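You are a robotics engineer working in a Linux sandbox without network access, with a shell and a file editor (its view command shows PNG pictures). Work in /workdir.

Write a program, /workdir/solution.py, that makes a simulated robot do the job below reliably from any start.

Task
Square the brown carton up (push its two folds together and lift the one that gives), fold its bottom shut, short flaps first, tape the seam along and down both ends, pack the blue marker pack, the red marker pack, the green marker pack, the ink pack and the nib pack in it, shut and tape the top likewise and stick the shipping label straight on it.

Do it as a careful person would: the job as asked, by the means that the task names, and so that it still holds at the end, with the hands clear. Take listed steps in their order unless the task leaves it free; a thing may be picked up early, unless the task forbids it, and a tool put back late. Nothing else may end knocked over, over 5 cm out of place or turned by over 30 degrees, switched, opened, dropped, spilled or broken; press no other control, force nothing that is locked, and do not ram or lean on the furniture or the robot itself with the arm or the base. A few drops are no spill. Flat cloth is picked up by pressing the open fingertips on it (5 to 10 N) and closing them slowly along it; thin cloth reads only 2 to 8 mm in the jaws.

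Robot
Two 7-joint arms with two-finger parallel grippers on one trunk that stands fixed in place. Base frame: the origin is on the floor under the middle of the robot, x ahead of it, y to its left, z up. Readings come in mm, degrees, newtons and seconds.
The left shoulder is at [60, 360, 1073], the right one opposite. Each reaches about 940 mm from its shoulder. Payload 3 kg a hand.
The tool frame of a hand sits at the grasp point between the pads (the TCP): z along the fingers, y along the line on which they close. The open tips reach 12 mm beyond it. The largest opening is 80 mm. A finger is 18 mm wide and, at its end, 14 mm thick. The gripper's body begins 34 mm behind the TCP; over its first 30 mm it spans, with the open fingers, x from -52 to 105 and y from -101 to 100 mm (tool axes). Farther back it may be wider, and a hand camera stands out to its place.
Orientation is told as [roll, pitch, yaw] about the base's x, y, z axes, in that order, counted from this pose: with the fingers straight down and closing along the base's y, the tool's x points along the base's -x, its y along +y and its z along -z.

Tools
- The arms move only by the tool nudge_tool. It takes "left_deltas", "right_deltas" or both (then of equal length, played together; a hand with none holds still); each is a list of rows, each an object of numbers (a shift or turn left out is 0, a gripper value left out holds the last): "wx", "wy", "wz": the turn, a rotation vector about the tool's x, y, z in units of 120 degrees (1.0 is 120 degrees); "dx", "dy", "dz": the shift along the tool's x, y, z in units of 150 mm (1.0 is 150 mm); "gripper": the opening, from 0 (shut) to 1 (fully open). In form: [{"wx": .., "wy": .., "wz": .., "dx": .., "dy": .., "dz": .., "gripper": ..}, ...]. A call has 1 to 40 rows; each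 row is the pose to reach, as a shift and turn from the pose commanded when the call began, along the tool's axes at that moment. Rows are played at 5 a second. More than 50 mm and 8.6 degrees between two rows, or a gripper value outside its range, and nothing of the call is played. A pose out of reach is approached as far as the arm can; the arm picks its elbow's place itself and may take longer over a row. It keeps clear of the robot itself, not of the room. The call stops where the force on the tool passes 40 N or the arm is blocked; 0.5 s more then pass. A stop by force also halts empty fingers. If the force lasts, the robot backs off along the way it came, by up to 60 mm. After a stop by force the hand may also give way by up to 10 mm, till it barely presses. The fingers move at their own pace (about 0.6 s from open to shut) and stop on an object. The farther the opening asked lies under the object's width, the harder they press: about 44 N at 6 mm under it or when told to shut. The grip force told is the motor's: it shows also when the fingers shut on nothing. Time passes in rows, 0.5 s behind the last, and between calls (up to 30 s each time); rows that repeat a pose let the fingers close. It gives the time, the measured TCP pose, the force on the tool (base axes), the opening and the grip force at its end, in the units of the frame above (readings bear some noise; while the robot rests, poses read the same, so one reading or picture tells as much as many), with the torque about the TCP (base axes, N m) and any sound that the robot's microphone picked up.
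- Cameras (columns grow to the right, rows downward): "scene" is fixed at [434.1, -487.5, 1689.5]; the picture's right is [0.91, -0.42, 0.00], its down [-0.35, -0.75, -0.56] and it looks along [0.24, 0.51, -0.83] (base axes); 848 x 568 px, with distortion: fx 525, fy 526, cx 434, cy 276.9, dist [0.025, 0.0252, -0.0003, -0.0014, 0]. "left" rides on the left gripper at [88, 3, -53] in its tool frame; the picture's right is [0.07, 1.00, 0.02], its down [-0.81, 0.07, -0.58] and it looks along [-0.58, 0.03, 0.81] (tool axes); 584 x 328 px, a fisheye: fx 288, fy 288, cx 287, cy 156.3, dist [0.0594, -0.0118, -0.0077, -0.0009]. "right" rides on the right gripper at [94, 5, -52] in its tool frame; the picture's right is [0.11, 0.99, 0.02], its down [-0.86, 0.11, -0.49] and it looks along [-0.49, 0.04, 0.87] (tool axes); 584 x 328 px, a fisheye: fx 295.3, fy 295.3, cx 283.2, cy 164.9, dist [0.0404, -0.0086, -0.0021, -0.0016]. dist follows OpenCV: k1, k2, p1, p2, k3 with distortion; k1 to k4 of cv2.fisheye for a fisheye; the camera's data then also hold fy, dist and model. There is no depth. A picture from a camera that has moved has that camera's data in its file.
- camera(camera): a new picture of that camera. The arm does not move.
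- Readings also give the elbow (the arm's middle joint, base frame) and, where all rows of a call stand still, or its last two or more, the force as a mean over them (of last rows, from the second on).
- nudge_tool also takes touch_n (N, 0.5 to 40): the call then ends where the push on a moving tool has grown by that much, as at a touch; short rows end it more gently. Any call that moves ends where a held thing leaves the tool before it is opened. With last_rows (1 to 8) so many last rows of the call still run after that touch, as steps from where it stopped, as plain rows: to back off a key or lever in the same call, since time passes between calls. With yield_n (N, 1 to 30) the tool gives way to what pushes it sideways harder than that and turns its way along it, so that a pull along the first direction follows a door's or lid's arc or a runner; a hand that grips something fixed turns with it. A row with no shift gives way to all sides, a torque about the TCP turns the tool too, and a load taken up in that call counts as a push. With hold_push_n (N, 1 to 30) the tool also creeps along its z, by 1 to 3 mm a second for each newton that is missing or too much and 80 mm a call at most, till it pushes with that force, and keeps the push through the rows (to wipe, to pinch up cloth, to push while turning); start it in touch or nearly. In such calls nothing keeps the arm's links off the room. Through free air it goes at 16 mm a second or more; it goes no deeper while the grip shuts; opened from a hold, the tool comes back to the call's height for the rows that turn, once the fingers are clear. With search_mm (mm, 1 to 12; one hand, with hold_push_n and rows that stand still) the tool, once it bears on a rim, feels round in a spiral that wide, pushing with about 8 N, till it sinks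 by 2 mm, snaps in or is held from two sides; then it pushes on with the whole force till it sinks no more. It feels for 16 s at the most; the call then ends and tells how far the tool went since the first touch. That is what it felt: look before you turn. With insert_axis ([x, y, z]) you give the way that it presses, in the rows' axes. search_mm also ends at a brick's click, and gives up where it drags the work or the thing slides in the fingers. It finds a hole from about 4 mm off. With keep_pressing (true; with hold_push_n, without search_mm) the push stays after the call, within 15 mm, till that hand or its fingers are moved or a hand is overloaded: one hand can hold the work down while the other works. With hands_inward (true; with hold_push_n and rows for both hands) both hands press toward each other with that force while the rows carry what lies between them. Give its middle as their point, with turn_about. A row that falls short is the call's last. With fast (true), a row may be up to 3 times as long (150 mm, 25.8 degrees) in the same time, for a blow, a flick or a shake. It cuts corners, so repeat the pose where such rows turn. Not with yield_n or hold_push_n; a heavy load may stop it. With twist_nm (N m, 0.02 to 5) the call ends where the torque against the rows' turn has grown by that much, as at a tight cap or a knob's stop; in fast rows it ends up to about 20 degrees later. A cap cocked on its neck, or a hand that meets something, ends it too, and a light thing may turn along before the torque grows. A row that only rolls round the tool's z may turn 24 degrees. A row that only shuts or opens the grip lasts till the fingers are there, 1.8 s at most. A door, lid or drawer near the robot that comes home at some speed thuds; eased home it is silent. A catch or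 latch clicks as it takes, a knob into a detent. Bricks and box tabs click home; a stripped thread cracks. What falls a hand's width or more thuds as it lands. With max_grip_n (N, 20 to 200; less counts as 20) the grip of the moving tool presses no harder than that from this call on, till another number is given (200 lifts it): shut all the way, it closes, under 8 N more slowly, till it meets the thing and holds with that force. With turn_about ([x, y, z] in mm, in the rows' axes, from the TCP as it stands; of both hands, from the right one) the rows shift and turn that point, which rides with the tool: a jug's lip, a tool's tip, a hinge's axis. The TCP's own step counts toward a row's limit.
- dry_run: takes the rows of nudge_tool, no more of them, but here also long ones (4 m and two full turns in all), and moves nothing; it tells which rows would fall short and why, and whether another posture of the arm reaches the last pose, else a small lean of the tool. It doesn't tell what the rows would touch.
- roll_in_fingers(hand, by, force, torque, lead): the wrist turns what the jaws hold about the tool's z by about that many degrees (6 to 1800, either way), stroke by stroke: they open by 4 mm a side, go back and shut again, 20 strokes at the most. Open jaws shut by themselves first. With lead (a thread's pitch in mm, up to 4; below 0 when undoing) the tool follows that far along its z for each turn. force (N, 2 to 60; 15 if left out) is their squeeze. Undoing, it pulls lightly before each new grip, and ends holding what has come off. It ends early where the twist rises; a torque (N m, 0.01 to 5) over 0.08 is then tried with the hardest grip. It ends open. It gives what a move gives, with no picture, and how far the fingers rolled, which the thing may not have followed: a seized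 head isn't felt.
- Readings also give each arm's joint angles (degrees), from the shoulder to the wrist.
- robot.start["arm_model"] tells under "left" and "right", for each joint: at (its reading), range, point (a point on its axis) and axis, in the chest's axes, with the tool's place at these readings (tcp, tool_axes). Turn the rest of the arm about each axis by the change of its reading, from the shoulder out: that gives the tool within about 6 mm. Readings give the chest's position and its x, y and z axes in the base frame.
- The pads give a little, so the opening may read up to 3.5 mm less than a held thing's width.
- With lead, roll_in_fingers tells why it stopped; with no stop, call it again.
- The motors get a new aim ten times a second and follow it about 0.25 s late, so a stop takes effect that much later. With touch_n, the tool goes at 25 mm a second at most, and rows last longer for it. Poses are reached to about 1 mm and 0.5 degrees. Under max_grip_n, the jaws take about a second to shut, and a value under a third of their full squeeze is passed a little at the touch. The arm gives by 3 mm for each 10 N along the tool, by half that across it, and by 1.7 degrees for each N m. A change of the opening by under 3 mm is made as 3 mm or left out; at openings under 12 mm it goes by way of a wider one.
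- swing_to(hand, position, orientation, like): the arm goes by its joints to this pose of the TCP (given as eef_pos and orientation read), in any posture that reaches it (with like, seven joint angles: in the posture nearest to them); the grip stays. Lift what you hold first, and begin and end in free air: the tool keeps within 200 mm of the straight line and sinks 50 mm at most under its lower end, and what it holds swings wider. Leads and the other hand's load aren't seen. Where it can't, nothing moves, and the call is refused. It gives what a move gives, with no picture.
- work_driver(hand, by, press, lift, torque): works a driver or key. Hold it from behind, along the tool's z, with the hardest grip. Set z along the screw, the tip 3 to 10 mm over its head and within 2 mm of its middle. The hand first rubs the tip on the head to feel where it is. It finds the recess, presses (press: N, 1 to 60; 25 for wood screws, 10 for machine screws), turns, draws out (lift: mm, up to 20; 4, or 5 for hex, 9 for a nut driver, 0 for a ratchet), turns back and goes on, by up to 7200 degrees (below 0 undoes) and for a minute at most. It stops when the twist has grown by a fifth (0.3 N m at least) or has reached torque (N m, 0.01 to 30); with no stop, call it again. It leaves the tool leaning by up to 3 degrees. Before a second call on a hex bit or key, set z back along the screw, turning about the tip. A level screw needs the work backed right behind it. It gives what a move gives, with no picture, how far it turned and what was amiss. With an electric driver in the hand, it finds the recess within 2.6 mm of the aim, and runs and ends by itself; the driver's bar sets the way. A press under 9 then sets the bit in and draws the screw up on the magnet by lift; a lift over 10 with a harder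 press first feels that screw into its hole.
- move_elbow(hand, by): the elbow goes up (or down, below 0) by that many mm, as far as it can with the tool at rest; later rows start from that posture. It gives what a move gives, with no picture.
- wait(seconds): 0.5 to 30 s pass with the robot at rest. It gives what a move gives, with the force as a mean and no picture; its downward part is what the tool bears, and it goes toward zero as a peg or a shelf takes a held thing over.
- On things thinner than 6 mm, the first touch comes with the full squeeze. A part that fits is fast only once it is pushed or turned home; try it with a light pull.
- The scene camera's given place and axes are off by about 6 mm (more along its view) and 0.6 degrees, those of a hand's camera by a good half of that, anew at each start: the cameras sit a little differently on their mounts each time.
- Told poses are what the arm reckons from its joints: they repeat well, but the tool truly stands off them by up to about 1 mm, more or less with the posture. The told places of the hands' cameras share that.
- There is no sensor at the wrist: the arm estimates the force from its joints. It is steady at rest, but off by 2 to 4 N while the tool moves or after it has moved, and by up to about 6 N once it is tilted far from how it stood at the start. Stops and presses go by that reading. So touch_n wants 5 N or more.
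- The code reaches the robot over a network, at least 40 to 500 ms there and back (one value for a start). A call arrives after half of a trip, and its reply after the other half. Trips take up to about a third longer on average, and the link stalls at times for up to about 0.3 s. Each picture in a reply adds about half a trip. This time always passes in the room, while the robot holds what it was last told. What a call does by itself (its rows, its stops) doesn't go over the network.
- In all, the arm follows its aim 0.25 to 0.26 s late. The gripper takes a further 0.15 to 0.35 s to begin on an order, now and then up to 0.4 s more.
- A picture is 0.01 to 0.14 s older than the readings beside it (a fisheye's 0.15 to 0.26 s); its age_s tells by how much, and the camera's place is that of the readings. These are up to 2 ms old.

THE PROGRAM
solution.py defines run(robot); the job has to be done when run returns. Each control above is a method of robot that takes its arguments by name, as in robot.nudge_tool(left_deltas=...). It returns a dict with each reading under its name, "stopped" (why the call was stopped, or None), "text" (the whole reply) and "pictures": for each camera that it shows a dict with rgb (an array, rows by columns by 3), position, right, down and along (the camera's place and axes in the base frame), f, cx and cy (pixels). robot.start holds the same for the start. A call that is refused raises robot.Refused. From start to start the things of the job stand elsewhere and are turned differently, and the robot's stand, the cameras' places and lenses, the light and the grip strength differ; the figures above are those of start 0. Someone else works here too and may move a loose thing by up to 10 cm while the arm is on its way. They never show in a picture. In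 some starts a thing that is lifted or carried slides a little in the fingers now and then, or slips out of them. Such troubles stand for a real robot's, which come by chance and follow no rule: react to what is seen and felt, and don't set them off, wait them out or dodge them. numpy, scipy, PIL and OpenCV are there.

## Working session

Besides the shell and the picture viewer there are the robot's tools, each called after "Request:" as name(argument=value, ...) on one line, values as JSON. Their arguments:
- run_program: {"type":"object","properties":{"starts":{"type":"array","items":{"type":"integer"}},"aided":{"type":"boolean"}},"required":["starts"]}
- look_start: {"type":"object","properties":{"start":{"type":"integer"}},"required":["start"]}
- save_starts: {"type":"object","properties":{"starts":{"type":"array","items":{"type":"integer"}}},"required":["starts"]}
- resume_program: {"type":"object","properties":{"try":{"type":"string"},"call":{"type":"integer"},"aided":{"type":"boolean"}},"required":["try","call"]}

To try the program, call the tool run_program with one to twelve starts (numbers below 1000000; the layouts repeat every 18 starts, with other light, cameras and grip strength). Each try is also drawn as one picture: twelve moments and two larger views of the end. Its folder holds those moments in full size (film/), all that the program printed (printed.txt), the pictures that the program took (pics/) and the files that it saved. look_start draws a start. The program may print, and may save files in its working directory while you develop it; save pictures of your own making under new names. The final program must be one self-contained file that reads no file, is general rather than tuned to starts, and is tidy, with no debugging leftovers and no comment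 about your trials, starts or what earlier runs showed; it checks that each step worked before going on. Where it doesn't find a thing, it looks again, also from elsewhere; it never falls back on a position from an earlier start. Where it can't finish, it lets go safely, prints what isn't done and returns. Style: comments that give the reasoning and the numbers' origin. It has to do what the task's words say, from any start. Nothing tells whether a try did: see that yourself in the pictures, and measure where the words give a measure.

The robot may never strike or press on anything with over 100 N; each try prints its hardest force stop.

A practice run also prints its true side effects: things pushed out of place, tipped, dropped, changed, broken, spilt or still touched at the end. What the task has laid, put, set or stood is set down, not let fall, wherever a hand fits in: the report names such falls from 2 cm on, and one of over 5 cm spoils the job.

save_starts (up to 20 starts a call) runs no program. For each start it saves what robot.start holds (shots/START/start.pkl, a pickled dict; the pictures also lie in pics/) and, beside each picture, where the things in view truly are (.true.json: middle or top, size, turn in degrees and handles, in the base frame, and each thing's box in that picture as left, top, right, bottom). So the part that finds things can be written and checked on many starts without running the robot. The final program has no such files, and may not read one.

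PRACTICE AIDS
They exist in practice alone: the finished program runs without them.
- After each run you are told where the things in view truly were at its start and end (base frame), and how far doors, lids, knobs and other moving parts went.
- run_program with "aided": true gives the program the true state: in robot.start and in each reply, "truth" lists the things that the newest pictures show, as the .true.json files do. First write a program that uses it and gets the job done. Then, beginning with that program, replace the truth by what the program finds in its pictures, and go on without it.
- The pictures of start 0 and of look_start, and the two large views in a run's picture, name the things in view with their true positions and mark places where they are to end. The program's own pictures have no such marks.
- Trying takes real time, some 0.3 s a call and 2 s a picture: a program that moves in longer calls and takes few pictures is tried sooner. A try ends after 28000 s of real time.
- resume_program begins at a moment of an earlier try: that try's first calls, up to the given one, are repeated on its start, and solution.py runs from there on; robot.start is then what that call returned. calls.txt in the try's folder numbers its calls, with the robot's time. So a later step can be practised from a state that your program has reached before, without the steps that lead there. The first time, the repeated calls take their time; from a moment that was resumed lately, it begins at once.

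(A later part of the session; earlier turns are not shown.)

```bash
cd /workdir; cat dev/src/30_vision.py dev/src/40_poses.py
```

```text
# -------------------------------------------------------------------------------------- vision

# Middle and half width of the hue, and the saturation of an edge pixel that is half table.
HUES = {'brown': (29, 16, 0.27), 'red': (0, 18, 0.42), 'green': (138, 35, 0.27),
        'blue': (219, 30, 0.33), 'yellow': (50, 13, 0.5), 'red or brown': (13, 31, 0.38)}


def camera_pose(picture):
    pose = at(*picture['position'])
    axes = np.column_stack([picture[key] for key in ('right', 'down', 'along')])
    pose[:3, :3] = Rotation.from_matrix(axes).as_matrix()
    return pose


def ramp(value, width):
    return np.clip(0.5 + value / width, 0, 1).astype(np.float32)


def filled(shape, outlines):
    """A mask with the convex hull of each set of picture points filled in."""
    mask = np.zeros(shape, np.uint8)
    for points in outlines:
        cv2.fillConvexPoly(mask, cv2.convexHull(np.round(points * 16).astype(np.int32)), 1, shift=4)
    return mask


def sheet(xs, ys, z):
    """A level grid of points, x along its columns and y along its rows."""
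    return np.dstack(np.broadcast_arrays(*np.meshgrid(xs, ys), float(z)))


class View:
    """One picture of a hand's fisheye camera."""

    def __init__(self, hand, picture, tool, gap):
        self.hand, self.rgb, self.pose = hand, picture['rgb'].astype(np.float32), camera_pose(picture)
        self.lens = np.array([[picture['f'], 0, picture['cx']], [0, picture['fy'], picture['cy']], [0, 0, 1]])
        self.dist = np.array(picture['dist'], float)
        # The hand's own fingers, taken some mm larger than they are, hide a part of the picture.
        fingers = [np.vstack([block((-12, 12), (s * (gap / 2 - 5), s * (gap / 2 + 20)), (16,)),
                              block((-16, 16), (s * (gap / 2 - 5), s * (gap / 2 + 40)), (-25,))]) for s in (1, -1)]
        self.clear = 1 - filled(self.rgb.shape[:2], [self.pixels(apply(tool, f)) for f in fingers]).astype(np.float32)

    def pixels(self, points):
        """OpenCV's fisheye model; its polynomial holds only out to the picture's corners, 1.3 rad."""
        x, y, z = np.moveaxis(apply(inv(self.pose), points), -1, 0)
        off = np.hypot(x, y) + 1e-9
        angle = np.arctan2(off, z)
        scale = angle * np.polyval(np.r_[self.dist[::-1], 1], np.minimum(angle, 1.3) ** 2) / off
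        return np.stack([x * scale, y * scale], -1) * np.diag(self.lens)[:2] + self.lens[:2, 2]

    def sample(self, layer, points):
        return cv2.remap(layer, self.pixels(points).astype(np.float32), None, cv2.INTER_LINEAR)

    def balance(self, table):
        """Scales the colours so that the grey table top reads 1: that takes out light and colour cast."""
        ground = sheet(range(540, 950, 10), range(-550, 550, 10), table)
        seen = self.sample(self.rgb, ground)[self.sample(self.clear, ground) > 0.99]
        grey = seen[seen[:, 0] < 1.25 * seen[:, 2]]
        self.rgb = self.rgb / np.median(grey if len(grey) > 50 else self.rgb.reshape(-1, 3), axis=0)

    def evidence(self, colour):
        """+1 where the picture has this colour, -1 where it has not, 0 behind the hand's own fingers."""
        hue, saturation, value = cv2.split(cv2.cvtColor(cv2.GaussianBlur(self.rgb, (0, 0), 0.6), cv2.COLOR_RGB2HSV))
        if colour == 'white':  # white is at least twice as bright as the table; its edge lies half way up
            brightest = np.maximum(cv2.dilate(value, None, iterations=25), 2)
            mask = ramp(value / brightest - 0.76, 0.4) * ramp(0.28 - saturation, 0.1)
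        else:
            middle, width, least = HUES[colour]
            glare = np.maximum(value, 1) if 'brown' not in colour else 1  # on glossy things it adds white
            mask = ramp(saturation * glare - least, 0.25) * ramp(width - abs(wrap(hue - middle)), 6)
        if 'brown' not in colour:  # all other things are convex, so what print and glare take out is filled in
            outlines = cv2.findContours((mask > 0.6).astype(np.uint8), cv2.RETR_EXTERNAL, cv2.CHAIN_APPROX_SIMPLE)[0]
            # The floor may be white as well; it shows as a patch over half the picture's height or width.
            things = [points for points in outlines
                      if colour != 'white' or all(np.ptp(points[:, 0], axis=0) < (290, 200))]
            mask = np.maximum(mask, filled(mask.shape, things))
        return (2 * mask - 1) * self.clear


def from_above(views, colour, points):
    """The mean evidence of the views at these points."""
    seen = sum(view.sample(view.clear, points) for view in views)
    return sum(view.sample(view.evidence(colour), points) for view in views) / np.maximum(seen, 1)


def showing(views, colour, pose, corners):
    """The mean evidence on the top of a block."""
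    low, high = corners.min(0), corners.max(0)
    return from_above(views, colour, apply(pose, sheet(*np.linspace(low, high, 30).T[:2], high[2]))).mean()


def search(views, colour, parts, floor, xs, ys, yaws):
    """Slides the thing's plan over the views, its middle within the spans xs and ys. The best pose has the
    colour inside and none around. Returns that contrast (2 at best) and the pose as x, y, heading."""
    cell = 3
    half = int(norm(np.vstack(parts)[:, :2], axis=1).max() / cell) + 8
    # The plan reaches beyond the spans, or a large patch that they cut short could pass for the thing.
    xs, ys = (np.arange(low - half * cell, high + half * cell, cell) for low, high in (xs, ys))
    plan = from_above(views, colour, sheet(xs, ys, floor + np.vstack(parts)[:, 2].mean()))
    found = []
    for angle in yaws:
        inside = filled((2 * half + 1,) * 2, [apply(rz(angle), part)[:, :2] / cell + half for part in parts])
        around = cv2.dilate(inside, None, iterations=7) - cv2.dilate(inside, None, iterations=2)
        match = cv2.filter2D(plan, -1, inside / inside.sum() - around / around.sum())
        _, best, _, (column, row) = cv2.minMaxLoc(match[half:-half, half:-half])
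        found.append((best, xs[half + column], ys[half + row], angle))
    return max(found)


def fit(views, colour, shape, guess, spread):
    """Varies shape's arguments until its outline covers the most of the colour and the least else.
    shape gives convex parts in the base frame; spread is the first step of each argument.
    Returns the arguments and the mean evidence within the outline (1 is a full match)."""
    points = np.vstack(shape(*guess))
    middle = (points.min(0) + points.max(0)) / 2
    reach = norm(points - middle, axis=1).max() + 4 * max(spread)
    crops = []
    for view in views:  # redrawn as by a pinhole camera aimed at the thing, so straight edges stay straight
        ray = middle - place(view.pose)
        camera = at(*place(view.pose)) @ rz(bearing(ray)) @ ry(np.degrees(np.arccos(ray[2] / norm(ray)))) @ rz(20)
        half = int(500 * min(reach / norm(ray), 0.8))
        grid = np.arange(-half, half + 1)
        crop = view.sample(view.evidence(colour), apply(camera, sheet(grid, grid, 500)))
        if crop.any():
            crops.append((inv(camera), half, crop))

    def covered(steps):
        parts = shape(*guess + steps * spread)
        for to_camera, half, crop in crops:
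            outlines = [500 * p[:, :2] / p[:, 2:] + half for p in (apply(to_camera, part) for part in parts)]
            yield crop[filled(crop.shape, outlines).view(bool)]

    steps = np.zeros(len(guess))
    for size in (1, -0.5, 0.2):
        simplex = np.vstack([steps, steps + size * np.eye(len(steps))])
        steps = minimize(lambda s: -sum(float(c.sum()) for c in covered(s)), steps, method='Nelder-Mead',
                         options={'initial_simplex': simplex, 'xatol': abs(size) / 12, 'fatol': np.inf}).x
    inside = np.concatenate([[0], *covered(steps)])
    return guess + steps * spread, inside.sum() / max(np.count_nonzero(inside), 200)


def mount_errors(views, height):
    """The cameras sit a few mm off their told places. Rays to the same detail from several views
    have to meet; this gives the shift and turn of each camera that makes them do so."""
    ground = sheet(range(450, 1100), range(-600, 600), height)
    sift, details = cv2.SIFT_create(600, contrastThreshold=0.012, enable_precise_upscale=True), []
    for view in views:  # in plans of the table the details stand the same way up in all views
        grey = np.clip(110 * np.sqrt(view.sample(view.rgb, ground).mean(2)), 0, 255).astype(np.uint8)
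        usable = cv2.erode((view.sample(view.clear, ground) > 0.99).astype(np.uint8), None, iterations=12)
        spots = {spot.pt: cv2.KeyPoint(*spot.pt, spot.size, 0, 0, spot.octave) for spot in sift.detect(grey, usable)}
        spots, looks = sift.compute(grey, [spot for spot in spots.values() if spot.size < 14])
        details.append((np.array([(*spot.pt, 0) for spot in spots]).reshape(-1, 3) + ground[0, 0], looks))
    pairs = []
    for (i, (here, a)), (j, (there, b)) in itertools.combinations(enumerate(details), 2):
        if len(here) and len(there):
            near = (norm(here[:, None] - there, axis=2) < 70).astype(np.uint8)  # parallax of the tallest thing
            pairs += [(i, j, *here[m[0].queryIdx], *there[m[0].trainIdx])
                      for m in cv2.BFMatcher().knnMatch(a, b, 2, near)
                      if len(m) == 2 and m[0].distance < min(0.75 * m[1].distance, 260)]
    if len(pairs) < 60:  # five for each of the twelve unknowns
        raise Setback('too few details to check the cameras by')
    pairs = np.array(pairs)

    def errors(x):
        return {hand: at(*shift * 3) @ turned(turn * 0.35) for hand, (shift, turn) in zip(SIDE, x.reshape(2, 2, 3))}

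    def misses(x, limit):
        error = errors(x)
        change = np.array([view.pose @ error[view.hand] @ inv(view.pose) for view in views])
        eyes, rays = np.array([place(view.pose) for view in views]), []
        for index, points in ((pairs[:, 0].astype(int), pairs[:, 2:5]), (pairs[:, 1].astype(int), pairs[:, 5:])):
            rays += [np.einsum('nij,nj->ni', change[index, :3, :3], p) + change[index, :3, 3]
                     for p in (eyes[index], points)]
        across = np.cross(rays[1] - rays[0], rays[3] - rays[2])
        miss = np.sum((rays[2] - rays[0]) * across, 1) / norm(across, axis=1)
        # False pairs count no more than limit. x, in units of a mount's usual error, is itself kept small.
        return np.r_[miss / np.hypot(1, miss / limit), 0.7 * x]

    x = np.zeros(12)
    for limit in (4, 1.5, 0.7):
        x = least_squares(misses, x, args=(limit,)).x
    return errors(x)


def near_edge(views, table):
    """The table's near edge, as a pose with x pointing onto the table: the sharpest long step from
    the lighter floor to the dark top."""
    found = []
    for angle in range(-14, 15):
        ground = apply(at(500, 0, 0) @ rz(angle), sheet(range(-120, 120, 2), range(-400, 400, 8), table))
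        steps = []
        for view in views:
            light = np.log(view.sample(view.rgb[..., 2], ground) + 0.1)
            light[view.sample(view.clear, ground) < 0.99] = np.nan
            steps.append(np.clip(light[:, :-3] - light[:, 3:], -0.15, 0.15))
        profile = np.nansum(steps, axis=(0, 1))
        found.append((profile.max(), angle, 2 * profile.argmax() - 117))
    _, angle, x = max(found)
    return at(500, 0, table) @ rz(angle) @ at(x)


def bare_places(views, lid):
    """Counts the places along the seam and 50 mm down both ends that look no different from the card
    beside them. Bare card differs from itself by about 5 %; the 48 mm tape is more orange by over 20 %.
    Where it glares it looks like card, so one view that shows it is enough. lid lies in the middle of the top."""
    end = HALF_L + CARD / 2
    places = [lid @ at(along) for along in np.linspace(-100, 100, 12)]
    places += [lid @ at(s * end, 0, -down) @ ry(s * 90) for s in (1, -1) for down in (12, 28, 45)]
    patches = [sheet(range(-4, 5), np.r_[-far:-near, near:far], 0) for near, far in ((7, 16), (32, 42))]

    def taped(view, spot):
        inside, beside = (view.sample(view.rgb, apply(spot, patch)).mean((0, 1)) + 0.05 for patch in patches)
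        to_camera = apply(inv(spot), place(view.pose))
        facing = to_camera[2] > sin(12) * norm(to_camera)  # a flatter view runs the places together
        in_sight = facing and all(view.sample(view.clear, apply(spot, patch)).all() for patch in patches)
        return in_sight and norm(np.log(inside / beside)) > 0.13

    return sum(not any(taped(view, spot) for view in views) for spot in places)


class Eyes:
    """The two hands' cameras, with the errors of their mounts once the survey has found them."""

    def __init__(self, robot, arms):
        self.robot, self.arms = robot, arms
        self.mount = {hand: inv(arms.pose(hand)) @ camera_pose(robot.start['pictures'][hand]) for hand in SIDE}
        self.error = {hand: at() for hand in SIDE}

    def viewpoint(self, hand, attitude, target, distance):
        """The hand's pose, turned as given, from which its camera looks at target."""
        return drawn_in(hand, at(*target - apply(attitude @ self.mount[hand], (0, 0, distance))) @ attitude)

    def shoot(self, hand, table):
        view = View(hand, self.robot.camera(camera=hand)['pictures'][hand], self.arms.pose(hand), self.arms.gap(hand))
        view.pose = view.pose @ self.error[hand]
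        view.balance(table)
        return view


# ------------------------------------------------------------- hand poses, in each thing's frame

def squaring_poses(angle, squeeze, sink=0.0):
    """Both hands at the flat carton's folds, the right fold lifted till the walls stand at angle.

    Only the pads have friction, so the right hand is open and lifts with the pad of its outer
    finger. The left one is shut and leans out of the rising wall's way; the carton is walked to
    the right meanwhile, which keeps that hand's camera over the ground that the flat carton had.
    The fold runs on a circle of the side wall's width, 150 mm. squeeze is how much closer the hands
    aim than the folds lie, and sink how far under its fold the right one aims.
    """
    walk = np.interp(angle, (20, 50, 85), (0, 45, 125))
    lean = np.interp(angle, (35, 85), (7, 33))
    left = at(0, FOLD - squeeze / 2 - walk, 1.3 + 18 * sin(lean)) @ rx(-lean) @ rz(-90) @ DOWN @ at(9, 0, -12)
    fold = (150 - FOLD - 150 * cos(angle) - CARD * sin(angle) + squeeze / 2 - walk, 2.3 + 150 * sin(angle) - sink)
    return {'left': left, 'right': at(0, *fold) @ rx(5) @ DOWN @ at(0, 40, -12)}


def lying_pinch(angle):
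    """Level fingers 26 mm over the lying carton's upper bottom flap."""
    return at(26 - TUBE / 2, -2 * HALF_W * cos(angle), 2 * HALF_W * sin(angle) + CARD / 2) @ ry(-90) @ rz(90) @ DOWN


def top_pinch(hinge, angle):
    """The same hold on the back flap of the standing carton."""
    return at(0, HALF_W, hinge) @ rx(angle) @ at(z=FLAP - 26) @ rz(180) @ DOWN


END_PINCH = at(HALF_L, 0, HINGE_TOP - CARD + FLAP - 26) @ rz(90) @ DOWN  # likewise on a short top flap


def clasp(side, gap):
    """Level fingertips on a long wall, this far off it; they stand 36 mm apart to pass on a turn."""
    return at(-65, side * (HALF_W + CARD / 2 + 12 + gap), 150) @ ry(-45) @ rx(-90 * side) @ rz(90 * side) @ DOWN


def fold_out_stroke(hand, side, angle):
    """Shut fingers inside a long top flap that is bent this far out. The far hand ends leaning
    toward the robot, for reach; each leans a little to its own side, away from the other arm."""
    lean = np.interp(angle, (0, 110), (8, -10) if side == 1 else (25, 10))
    tip = apply(at(0, side * HALF_W, HINGE_TOP - 2) @ rx(-side * angle), (0, -10 * side, 55))
    return at(*tip) @ ry(-8 * SIDE[hand]) @ rx(-side * lean) @ rz(-90 * side) @ DOWN @ at(z=-9)


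def side_pinch(hinge, side, angle, back=0.0):
    """Fingers along the hinge, on the near end of a long flap. Rolling the hand folds the flap
    without a sideways push, which would slide the light carton away."""
    lean = np.interp(angle, (-45, 0), (95, 78)) if side == 1 else 78  # saves reach at the far flap
    return at(-100 - back, side * HALF_W, hinge) @ rx(side * angle) @ at(z=62) @ ry(-lean) @ rz(180) @ DOWN


def short_flap_stroke(hinge, end):
    """Shut fingers come from outside and carry a short flap to about 115 degrees; it springs back
    to half of that. Each stage: tip inward and up from the hinge, and the outward lean that keeps
    the two palms apart. 30 mm off the seam, a long flap passes between palm and camera."""
    stages = [(-40, 110, 5), (-36, 56, 5), (-14, 54, 12), (12, 47, 28),
              (32, 34, 40), (42, 18, 44), (42, 6, 44), (40, -3, 44)]
    return [at(end * (HALF_L - inward), -30, hinge - CARD + up) @ ry(end * lean) @ rz(90) @ DOWN @ at(z=-12)
            for inward, up, lean in stages]


def hold_shorts(hinge, tilt=0.0, out=54.0, up=1.0):
    """The open hand on both short flaps. Tilted, its far finger is down and the near one still up."""
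    return at(out, -40, hinge - CARD + up) @ ry(tilt) @ rz(90) @ DOWN @ at(0, 54, -12)


# The flaps' tips are farther apart than the fingers open, so the far finger takes its flap down first.
# Each stage: the arguments of hold_shorts, which keep that finger on the flap's arc.
HOLD_SHORTS = [(25, 68, 50), (25, 56, 30), (25, 41, 8), (18, 43, 6), (10, 49, 4), (0, 54, 1)]


def press_long(hinge, side, angle):
    """Both tips of the open hand on a long flap, 58 mm from its hinge."""
    tip = apply(at(15, side * HALF_W, hinge) @ rx(side * angle), (0, side * CARD / 2, 58))
    return at(*tip) @ at(0, 5 * side) @ rz(90) @ DOWN @ at(z=-12)


def straddle(hinge, up):
    """A finger on each long flap at the near end, leaning out of the tape gun's way."""
    return at(-80, 0, hinge + up) @ ry(-25) @ DOWN


def hold_top(hinge):
    """Shut fingers on the back long flap, leaning out of the tape gun's way."""
    return at(20, 48, hinge + 14) @ rx(-20) @ DOWN


# The gun is taken at the front of its handle, near its weight; farther back it swivels in the fingers.
GUN_GRIP = at(-43, -17, 31) @ ry(-8) @ DOWN


def gun_rise(gun):
    """The gun is stood up on its nose, which the table bears, so that it hangs straight when it is
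    lifted. That takes the wrist outward, so the nose is drawn back meanwhile, but only as far as
    the arm needs: near the table's edge, a gun that slipped would fall to the floor."""
    def pose(tilt, back, up):
        return gun @ at(145 - back * tilt / 55, -50, up) @ ry(tilt) @ at(-145, 50) @ GUN_GRIP

    back = next((back for back in range(0, 240, 10) if spare_reach('right', pose(55, back, 100)) > 15), 240)
    return [pose(tilt, back, tilt / 15) for tilt in range(0, 46, 5)] + [pose(55, back, 100)]


ROLLER_AT_END = HALF_L + CARD / 2 + 12  # the middle of the roller when it touches an end wall


def roller(along, height, lean):
    """The hand that holds the gun nose down with the middle of its roller at this point of the seam."""
    return at(along, 0, height) @ ry(lean + 90) @ rx(90) @ at(-141.5, 50.5, -29) @ GUN_GRIP


# Beside the carton's far end. The gun keeps a slant, so that it would fall on its proper side.
GUN_ASIDE = at(0, -220) @ roller(ROLLER_AT_END + 20, 115, 0) @ ry(-18)


def on_edge(gun):
    return abs(gun[2, 2]) < 0.5


def gun_hold(gun, point, higher=0, heading=0):
    """The upright hand at this point of the gun, however that rests."""
    return at(*apply(gun, point)) @ at(z=higher) @ rz(yaw(gun) + heading) @ DOWN


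def hanging_way(gun, heading=0):
    """Held at the very end of its handle, 280 mm from the nose, the gun swivels under the palm as that is
    raised round the nose. Where it has toppled outward, the hand leans at first, for 50 mm more reach."""
    lean = 15 * (gun[2, 2] < 0 and abs(yaw(gun)) > 130)
    return [gun_hold(gun, (150 - 280 * cos(tilt), -17, 29), 280 * sin(tilt), heading) @ ry(lean * (1 - tilt / 70))
            for tilt in range(0, 71, 10)]


# The palm is wider than the carton and stops on its rim, with the TCP this high over the table.
DEEPEST = HINGE_TOP + 4 - 34

# Blue and red lie side by side, green on blue, ink and nibs on red. For each pack: how far from its
# end it is held, the hand's place along the seam (camera and palm have to pass the short flaps), its
# side, its heading (11 degrees bring a marker pack's far end to the wall), and the packs below it.
BERTHS = {'blue marker pack': (12, 48, 1, -11, 0), 'red marker pack': (12, -48, -1, 169, 0),
          'green marker pack': (12, 50, 1, -11, 1), 'ink pack': (44, -50, -1, 169, 1), 'nib pack': (57, 7, -1, -11, 1)}


def packing_poses(name, scale):
    """The hand on the pack as it lies, going into the carton, and letting go. A marker pack is taken
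    at a slant, so that its far end has come down when the upright hand is as deep as it gets."""
    inset, along, side, heading, below = BERTHS[name]
    length, width, height = np.array(PACKS[name][1]) * scale
    span = length - inset * scale
    above = DEEPEST - 2 * CARD - below * 22 * scale - height
    slant = np.degrees(np.arcsin(above / span)) if 'marker' in name else 0
    # 47 mm from the middle, the finger's thick root just clears the wall.
    berth = at(along, side * (47 - width / 2), DEEPEST) @ rz(heading) @ DOWN
    # Side by side, two packs fit only if each is brought right up to its wall once it is inside.
    snug = at() if below else at(-5, 4) @ rz(1)
    return at(span - length / 2, 0, height) @ ry(slant) @ DOWN, at(z=50) @ berth, berth @ snug


def shifting_grips(size, to_shoulder):
    """Holds anywhere along a pack, upright or leaning toward the shoulder for reach. The higher
    fingertip stays 8 mm under the pack's top."""
    length, width, height = size
    for lean, along in itertools.product((0, 7, 14, 20, 25, 30, 40), (0, 0.17, -0.17, 0.34, -0.34)):
        roll, pitch = -lean * sin(to_shoulder), lean * cos(to_shoulder)
        up = height - 8 + 12 * cos(lean) - abs(width / 2 * sin(roll))
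        yield at(along * length, 0, up) @ rx(roll) @ ry(pitch) @ DOWN


# The left camera sees the top and the near end, the right one the top and the far end.
TAPE_VIEWS = {'left': at(-170, 10, 105) @ ry(-12) @ DOWN,
              'right': at(205, -105, 150) @ rz(105) @ rx(-15) @ ry(-12) @ DOWN}

# The shutting fingers bend the label's free end up by 35 degrees; any flatter, the palm would meet the table.
LABEL_PINCH = at(-45, 0, 18) @ ry(-55) @ rz(90) @ DOWN

# High on its own side, the last joint in the middle of its range.
REST = {hand: at(450, 400 * side, 1080) @ rz(-45 * side) @ DOWN for hand, side in SIDE.items()}
```

```bash
cd /workdir; sed -n 1,420p dev/src/50_job.py
```

```text
# ------------------------------------------------------------------------------------- the job

# The seam's headings. Across the table, each hand has one end of the carton to itself. For taping
# it points at the robot, as the right wrist can hold the gun upright only from the side.
ACROSS, ALONG = -90, -15
CREASED = 33        # the angle to which a long flap springs back after it has been folded flat
COVERED = (85, 85)  # the short flaps' angles once a long flap lies over their corners
TAPED = (90, 90)    # the angles of either pair of flaps under the tape


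class Job:
    """The steps of the job, and what is known of the table between them."""

    def __init__(self, robot):
        self.arms = Arms(robot)
        self.eyes = Eyes(robot, self.arms)
        self.table = 740.0    # a usual table's height, enough to aim the first pictures; then seen and felt
        self.edge = None      # the table's near edge
        self.scale = 1.0      # the packs' true size over their nominal one
        self.where = {}       # poses of the loose things on the table
        self.box = None       # the carton's pose
        self.hinge = None     # the height of its upper long flaps' hinges, once it stands
        self.longs = (0, 0)   # the angles of its upper long flaps
        self.shorts = (0, 0)  # and of its upper short flaps
        self.gun_home = None  # where the gun lay when it was first taken
        self.gun_slip = 0.0   # how far it has slid down in the fingers
        self.tallest = 80     # the height of the tallest thing on the table; at first the label's feeder
        self.sidestep = 0     # the angle by which all viewpoints are moved round what they look at

    def steps(self):
        def shutting(side):
            return [(f'folding the short {side} flaps', self.fold_shorts),
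                    (f'folding the long {side} flaps', self.fold_longs),
                    (f'turning the {side} seam to the robot', self.turn_box),
                    (f'taping the {side}', self.tape_seam)]

        return [('looking the table over', self.survey),
                ('squaring the carton up', self.square_up),
                ('standing the carton up', self.stand_up),
                *shutting('bottom'),
                ('tipping the carton', self.tumble),
                ('standing the carton on its bottom', self.stand_upright),
                ('folding the long top flaps out', self.fold_out),
                *((f'packing the {name}', lambda name=name: self.pack(name)) for name in PACKS),
                *shutting('top'),
                ('sliding the tape gun to where it lay', self.return_gun),
                ('laying the label on', self.lay_label),
                ('pressing the label down', self.press_label),
                ('taking the hands away', lambda: self.rest(*SIDE))]

    def work(self):
        """Each step gets six attempts; the later ones look from other angles."""
        steps = self.steps()
        while steps and any(self.attempt(*steps[0], sidestep) for sidestep in (0, 0, 15, -15, 0, 25)):
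            del steps[0]
        if steps:
            print('not done:', ', '.join(name for name, _ in steps))

    def attempt(self, name, step, sidestep=0):
        """A step begins with a look and raises a Setback where a check fails, so it can be tried again."""
        self.sidestep = sidestep
        try:
            step()
            return True
        except (Setback, self.arms.robot.Refused) as trouble:
            print(f'{name}: {trouble}')
        self.back_off()
        return False

    def back_off(self):
        """Each hand lowers what it holds until that stands on something, lets go and withdraws."""
        arms = self.arms

        def lower(hand):
            if arms.holds(hand):  # 7 N is just over the error of the force reading
                arms.move({hand: at(z=self.table - place(arms.aim[hand])[2]) @ arms.aim[hand]}, step=3, touch_n=7)

        def release(hand):
            self.let_go(hand, arms.gap(hand) + 8)

        busy = [hand for hand in SIDE if not np.allclose(arms.aim[hand], REST[hand])]
        for action, hand in itertools.product((lower, release, self.rest), busy):
            with contextlib.suppress(Setback, arms.robot.Refused):
                action(hand)

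    # -- moving

    def travel(self, goals, hang=0, **options):
        """Takes hands to their goals (pose, opening): up, across over everything, and down. There is
        room for a load that hangs this far below the fingers, and for the 50 mm that a swing may sink."""
        def raised(hand, pose):
            lowest = hand_points(pose, 80)[:, 2].min() - hang
            return drawn_in(hand, at(z=max(0, self.table + self.tallest + 60 - lowest)) @ pose)

        arms = self.arms
        low = [hand for hand in goals if not np.allclose(raised(hand, arms.aim[hand]), arms.aim[hand])]
        if low:
            arms.move({hand: raised(hand, arms.aim[hand]) for hand in low})
        # The hand whose goal is farther from the other hand goes first.
        for hand in sorted(goals, key=lambda hand: -norm(place(goals[hand][0] - arms.aim[OTHER[hand]]))):
            goal = goals[hand][0]
            start, end = arms.aim[hand], raised(hand, goal)
            before, after = np.array(arms.reply[hand + '_joint angles']), arms.posture(hand, goal)
            if not np.allclose(start, end) and not arms.swing(hand, end, after):
                # A straight way then, turning as the joints would: the shortest turn may run into a stop.
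                turns = {share: arms.tool(hand, before + share * (after - before)) for share in (0.25, 0.5, 0.75)}
                way = [at(*place(blend(start, end, share) - turn)) @ turn for share, turn in turns.items()]
                arms.move({hand: [raised(hand, pose) for pose in way] + [end]})
        arms.move({hand: [(raised(hand, goal), gap), goal] for hand, (goal, gap) in goals.items()}, **options)

    def rest(self, *hands):
        self.travel({hand: (REST[hand], 80) for hand in hands})

    def pinch(self, hand, pose):
        self.arms.move({hand: pose}, step=10, settle=1)
        if not 0.8 < self.arms.grip(hand, 0) < 2 * CARD:  # the pads give, so the card reads thinner than it is
            self.let_go(hand)
            raise Setback('the fingers missed the flap')

    def let_go(self, hand, gap=30):
        self.arms.grip(hand, gap)
        self.arms.move({hand: self.arms.aim[hand] @ at(z=-50)}, step=15)

    def drag(self, hand, tips, shift):
        """Presses the open fingertips on a thing with about 10 N and slides it over the table."""
        self.arms.move({hand: at(z=40) @ tips})
        self.arms.move({hand: at(z=10) @ tips}, step=8, settle=2)
        self.arms.press(hand, DOWNWARD, 4, 20)
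        self.arms.move({hand: shift @ self.arms.aim[hand]}, step=8, turn=2, settle=2)
        self.arms.move({hand: at(z=50) @ shift @ tips})

    # -- looking

    def look(self, aims):
        """aims: for each hand its attitude, the point that its camera is to look at, and from how far."""
        self.travel({hand: (self.eyes.viewpoint(hand, rz(self.sidestep) @ attitude, target, distance), 80)
                     for hand, (attitude, target, distance) in aims.items()}, settle=3)
        return [self.eyes.shoot(hand, self.table) for hand in aims]

    def watch(self, height, hands=SIDE):
        """Looks at the carton from high on the hand's own side. The hand's heading there is the middle
        of its last joint's range, so every work pose is reached from it by the shortest turn."""
        target = place(self.box) + (0, 0, height)
        return self.look({hand: (rz(-60 * SIDE[hand]) @ ry(-height / 10) @ DOWN, target, 480) for hand in hands})

    def look_twice(self, hand, target, distance):
        """From two sides, as the fingers or a neighbour may hide a part of a thing from one."""
        return [self.look({hand: (rz(heading * SIDE[hand]) @ ry(10) @ DOWN, target, distance)})[0]
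                for heading in (-90, -20)]

    def find(self, names, hand, distance, *other_looks):
        """Looks where these things were, and elsewhere for any that is missing. A thing that has
        moved gets a second look from near by."""
        def near_by():  # aimed a little short, since the fingers hide the far part of the picture
            return self.look_twice(hand, before.mean(0) * (0.92, 1, 1), distance)

        self.rest(OTHER[hand])
        all_round = [lambda x=x, y=y: self.look_twice(hand, (x, y * SIDE[hand], self.table), 480)
                     for x, y in ((680, 380), (850, 200), (620, 80))]  # these cover the arm's reach
        for _ in range(3):
            before, missing = np.array([place(self.where[name]) for name in names]), set(names)
            for look in (near_by, *other_looks, *all_round):
                views = look() if missing else []
                for name in sorted(missing):
                    with contextlib.suppress(Setback):
                        self.where[name] = self.locate(views, name)
                        missing.remove(name)
            if missing:
                raise Setback(f'the {min(missing)} is not to be found')
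            if np.allclose(before, [place(self.where[name]) for name in names], atol=60):
                return

    def locate(self, views, name, around=None):
        """Finds a thing that lies on the table: anywhere on its side, or within 150 mm of a pose.
        A match of 0.35 means that two thirds of its outline show its colour, 0.8 nine tenths."""
        match, pose = self.best_match(views, *self.looks(name), around)
        if name == 'tape gun' and match < 0.8:
            match, pose = max(self.fallen_guns(views), key=lambda found: found[0])
        if match < 0.35:
            raise Setback(f'the {name} is not to be seen')
        return pose

    def fallen_guns(self, views):
        """The best match for each way the gun can rest. Its red handle tells its tape from the carton."""
        for rest in GUN_RESTS:
            parts = [HANDLE, ROLL, ROLLER] if rest[2, 2] > -0.5 else BESIDE_PLATE
            match, pose = self.best_match(views, 'red or brown', placed(rest, parts), *self.looks('tape gun')[2:])
            yield match * (showing(views, 'red', pose @ rest, HANDLE) > 0.3), pose @ rest

    def best_match(self, views, colour, parts, floor, ys, yaws, around=None):
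        xs = (430, 1130)
        if around is not None:
            xs, ys = ((c - 150, c + 150) for c in place(around)[:2])
        contrast, *guess = search(views, colour, parts, floor, xs, ys, yaws)
        (x, y, heading), match = fit(views, colour, lambda x, y, heading: placed(at(x, y, floor) @ rz(heading), parts),
                                     np.array(guess, float), np.array([5, 5, 3]))
        if colour == 'white' and contrast < 1.35:  # the corner of a larger white thing gives 1.1
            match = 0
        return match, at(x, y, floor) @ rz(heading)

    def confirm(self, name, *hands):
        """A last look before the hand goes down, as someone may have moved the thing meanwhile."""
        views, (colour, parts, *_) = [self.eyes.shoot(hand, self.table) for hand in hands], self.looks(name)
        old = self.where.get(name, self.box)
        new, outline = self.locate(views, name, old), np.vstack(parts)
        gain = showing(views, colour, new, outline) - showing(views, colour, old, outline)
        if norm(place(new - old)) > 10 and gain > 0.1:  # a single picture may be off by up to 10 mm
            raise Setback(f'the {name} has been moved')

    def looks(self, name):
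        """A thing's colour and parts, the height it lies at, and the spans of y and of headings to search."""
        if name == 'flat carton':
            return 'brown', FLAT, self.table, (-450, 500), range(-45, 46, 5)
        if name == 'tape gun':
            return 'red', [HUB, HANDLE], self.table, (-750, 100), range(-180, 180, 5)
        if name == 'label':
            return 'white', [LABEL], self.table + 75, (-680, -150), range(-60, 61, 6)
        colour, size = PACKS[name]
        corners = brick(*size) * self.scale
        # The white pack's sides, in shade, are as grey as the table: only its top counts.
        parts = [corners[1::2] if colour == 'white' else corners]
        return colour, parts, self.table, (min(place(self.box)[1] - 90, 0), 700), range(0, 180, 10)

    def obstacles(self, *but):
        shapes = {name: [brick(*size) * self.scale] for name, (_, size) in PACKS.items()}
        shapes.update({'tape gun': GUN, 'label': [FEEDER, LABEL]})
        return [(pose, part) for name, pose in self.where.items() if name not in but for part in shapes[name]]

    def on_table(self, points):
        """How far all these points lie behind the table's near edge."""
        return apply(inv(self.edge), points)[:, 0].min()

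    def survey(self):
        """Five pictures by each hand, turned well apart. They overlap on the printed packs, which
        serve to check both cameras. Each aim: heading, pitch, roll, y looked at, distance."""
        rounds = [((0, 0, 0, 300, 430), (0, 0, 0, -300, 430)),
                  ((45, 0, 0, 300, 450), (-45, 0, 0, -380, 450)),
                  ((-90, 0, 0, 180, 450), (90, 30, 0, -350, 380)),
                  ((-90, 35, 0, 380, 350), (90, 0, 0, -50, 430)),
                  ((-20, 0, -25, 280, 420), (50, -10, 0, 200, 450))]
        views = []
        for aims in rounds:
            views += self.look({hand: (rz(heading) @ ry(pitch) @ rx(roll) @ DOWN, (750, y, self.table), distance)
                                for hand, (heading, pitch, roll, y, distance) in zip(SIDE, aims)})
        errors = mount_errors(views, self.table + 20)
        self.eyes.error = {hand: self.eyes.error[hand] @ errors[hand] for hand in SIDE}
        for view in views:
            view.pose = view.pose @ errors[view.hand]
        flat = self.locate(views, 'flat carton')
        # The carton's outline fits all the views at one height only, which is the table's.
        (x, y, self.table, heading), _ = fit(views, 'brown', lambda x, y, z, turn: placed(at(x, y, z) @ rz(turn), FLAT),
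                                             np.r_[place(flat), yaw(flat)], np.array([4, 4, 6, 1]))
        self.box = at(x, y, self.table) @ rz(heading)
        self.edge = near_edge(views, self.table)
        self.scale = np.median([self.measure(views, name) for name in PACKS if name != 'nib pack'])
        self.where = {name: self.locate(views, name) for name in (*PACKS, 'tape gun', 'label')}

    def measure(self, views, name):
        """A pack's true size over its nominal one."""
        pose, (colour, size) = self.locate(views, name), PACKS[name]
        return fit(views, colour, lambda x, y, scale: [apply(pose @ at(x, y), brick(*size) * scale)],
                   np.array([0, 0, 1.0]), np.array([2, 2, 0.04]))[0][2]

    # -- squaring up

    def room_at_folds(self, flat):
        """The tightest margin for squaring the carton up where it lies so, and for taking it afterwards."""
        first, last = squaring_poses(2, -16), squaring_poses(133, 0)
        hands = np.vstack([hand_points(flat @ first['left'], 0), hand_points(flat @ first['right'], 80)])
        reach = min(spare_reach(hand, flat @ poses[hand]) for poses in (first, last) for hand in SIDE)
        twist = spare_twist('right', flat @ lying_pinch(77)) - 8  # the carton may turn by 8 degrees as it opens
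        walls = apply(flat, brick(110, 2 * FOLD, 0))
        return min(clearance(hands, self.obstacles()), reach, twist, self.on_table(walls))

    def make_room(self):
        """Slides the flat carton under the fingertips to where both hands fit beside its folds."""
        start, rim, obstacles = self.box, surface(np.vstack(FLAT)), self.obstacles()
        tight = min(clearance(apply(start, rim), obstacles), 5)

        def merit(goal):  # enough room, nothing brushed on the way, and no longer a way than needed
            way = min(clearance(apply(blend(start, goal, share), rim), obstacles) for share in (0.15, 0.4, 0.7, 1))
            return (min(self.room_at_folds(goal), 16) + 2 * min(way - tight, 0)
                    - 0.02 * norm(place(goal) - place(start)) - 0.03 * abs(yaw(goal) - yaw(start)))

        shifts = block(range(-120, 41, 20), range(-60, 61, 10), range(-28, 15, 7))
        goal = max((at(x, y) @ start @ rz(turn) for x, y, turn in shifts), key=merit)
        tips = at(-30, 0, 12) @ DOWN
        hand = max(SIDE, key=lambda hand: spare_reach(hand, start @ tips))
        self.travel({OTHER[hand]: (REST[OTHER[hand]], 80), hand: (at(z=200) @ start @ tips, 80)}, settle=3)
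        self.confirm('flat carton', hand)
        self.drag(hand, start @ tips, goal @ inv(start))
        self.box = goal

    def square_up(self):
        """Pushes the two folds together and lifts the right one, whose wall then swings up."""
        for attempt in range(4):
            self.box = self.locate(self.watch(0), 'flat carton')
            if attempt == 3 or self.room_at_folds(self.box) > 10 - 3 * attempt:
                break
            self.make_room()
        arms = self.arms
        beside = {hand: self.box @ pose for hand, pose in squaring_poses(2, -16).items()}
        self.travel({hand: (at(z=170) @ beside[hand], 80) for hand in SIDE}, settle=3)
        self.confirm('flat carton', *SIDE)
        arms.move({hand: (at(z=30) @ beside[hand], 80 * (hand == 'right')) for hand in SIDE}, step=25)
        arms.move(beside, step=8, settle=2)
        # The folds are only 7 mm thick, so each hand feels for the table by itself.
        felt = {}
        for hand in SIDE:
            arms.press(hand, DOWNWARD, 3, 20)
            felt[hand] = hand_points(arms.pose(hand), arms.gap(hand))[:, 2].min()
            arms.move({hand: at(z=felt[hand] - self.table) @ beside[hand]})
        flat = {hand: at(z=felt[hand] - self.table) @ self.box for hand in SIDE}
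        self.table = np.mean(list(felt.values()))

        def lift(stages, hands=SIDE):
            ways = {hand: [flat[hand] @ squaring_poses(*stage)[hand] for stage in stages] for hand in hands}
            arms.move(ways, step=5, turn=3, settle=2)

        # 26 mm of overlap make about 23 N. The right fold then gives, and needs less the higher it gets.
        lift([(2, 26)])
        if min(norm(arms.lag(hand)) for hand in SIDE) < 4:
            raise Setback('the fingers missed the folds')
        lift([(4, 26, 1), (8, 23, 2), (14, 15, 3.5), (22, 10, 5), (32, 8, 5)])
        lift([(angle, 7, 5) for angle in range(40, 81, 10)] + [(88, 4, 11)])
        # The walls spring back by 56 degrees, so the right hand bends them on to just short of their stop.
        arms.move({'left': self.box @ at(0, 130, 170) @ inv(self.box) @ arms.aim['left']})
        lift([(angle, 0, np.interp(angle, (100, 120), (11, 7))) for angle in range(93, 134, 8)], ['right'])
        lift([(angle, -4, -6) for angle in range(125, 60, -10)], ['right'])
        arms.move({'right': at(0, -10, 120) @ arms.aim['right']})
        self.box = self.box @ at(0, -50, self.table - place(self.box)[2])
        self.tallest = 2 * HALF_W + CARD
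        self.find_tube()

    def find_tube(self):
        """Measures where the lying carton is, and tells how steeply its walls stand."""
        def shape(x, y, heading, angle):
            return [apply(slid(self.box, x, y, heading), lying_tube(angle))]

        (x, y, heading, angle), match = fit(self.watch(70), 'brown', shape,
                                            np.array([0, 0, 0, 75.0]), np.array([15, 15, 5, 10]))
        if match < 0.75 or not 60 < angle < 110:
            raise Setback('the carton does not lie open')
        self.box = slid(self.box, x, y, heading)
        return angle

    # -- standing up

    def station(self, heading, needs, keep_free=()):
        """The carton's best place: on the table, clear of the things, and with each needed
        (hand, pose on the carton) within reach. The tightest of these margins counts the most."""
        rim, obstacles = surface(brick(2 * HALF_L, 2 * HALF_W, 20)), self.obstacles()
        hands = np.vstack([hand_points(pose, 30) for _, pose in needs])

        def merit(box):
            margins = [clearance(apply(box, rim), obstacles + list(keep_free)) - 10,
                       self.on_table(apply(box, rim * (0.88, 1, 1))) + 5,  # an end may overhang a little
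                       clearance(apply(box, hands), obstacles)]
            margins += [min(spare_reach(hand, box @ pose) / 2, 2 * spare_twist(hand, box @ pose))
                        for hand, pose in needs]
            return -sum(np.exp(-margin / 12) for margin in margins)

        spots = block(range(590, 701, 10), range(-140, 161, 10), (self.table,))  # where both arms can work
        return max((at(*spot) @ rz(heading) for spot in spots), key=merit)

    def folding_station(self):
        needs = [(hand, short_flap_stroke(self.hinge, -side)[-1]) for hand, side in SIDE.items()]
        needs += [('right', top_pinch(self.hinge, 0)), ('left', side_pinch(self.hinge, 1, 70, 50))]
        if self.hinge == HINGE_TOP:
            needs += [('left', packing_poses(name, self.scale)[2]) for name in PACKS]
        return self.station(ACROSS, needs)

    def stand_up(self):
        """The right hand takes the upper bottom flap and stands the carton on its open top."""
        angle = self.find_tube()
        self.hinge = HINGE_BOTTOM
        self.stand(self.box @ lying_pinch(angle), top_pinch(self.hinge, 0))
        self.box = self.box @ at(-HALF_W * cos(angle))  # still skewed, its middle lies beside that of the held wall

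    def stand(self, flap, hold):
        """Takes the lying carton by the flap on top, lets it swing down and stands it across the table."""
        self.travel({'left': (REST['left'], 80), 'right': (flap @ at(z=-70), 50)})
        self.pinch('right', flap)
        goal = self.folding_station()
        # The hand rises as it turns down, so that the carton's lowest edge stays off the table.
        way = [at(z=rise) @ flap @ rx(-turn) for turn, rise in ((0, 15), (30, 120), (60, 170), (90, 170))]
        self.arms.move({'right': way + [at(z=85) @ goal @ hold]}, step=20, turn=6, settle=2)
        self.arms.move({'right': goal @ hold}, step=10, settle=2)
        self.let_go('right')
        self.box, self.tallest, self.longs, self.shorts = goal, self.hinge + FLAP, (0, 0), (0, 0)

    # -- flaps

    def find_box(self):
        """Measures where the carton is, and how its long flaps stand. Returns the pictures."""
        def shape(x, y, heading, *longs):
            return placed(slid(self.box, x, y, heading), standing_box(self.hinge, longs, self.shorts))

        for step in (8, 20, 30):
            guess, spread = np.array([0.0, 0, 0, *self.longs]), np.array([step, step, step / 2, 8, 8])
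            views = self.watch(self.hinge)
            (x, y, heading, *longs), match = fit(views, 'brown', shape, guess, spread)
            self.box = slid(self.box, x, y, heading)
            if match > 0.4 and np.hypot(x, y) < 30:  # packs inside take up to half of the match
                self.longs = longs
                return views
        raise Setback('the carton does not stand as it should')

    def fold_shorts(self):
        """Both short flaps at once: the two pushes cancel, where one alone would slide or shear the
        carton. Going in between the long flaps, the short ones draw it fully square."""
        if self.hinge == HINGE_TOP:
            self.find_box()
        strokes = {hand: [self.box @ pose for pose in short_flap_stroke(self.hinge, -side)]
                   for hand, side in SIDE.items()}
        self.travel({hand: (stroke[0], 0) for hand, stroke in strokes.items()})
        self.arms.move({hand: stroke[1] for hand, stroke in strokes.items()}, step=20)
        self.arms.move({hand: stroke[2:] for hand, stroke in strokes.items()}, step=7, turn=4, settle=2)
```

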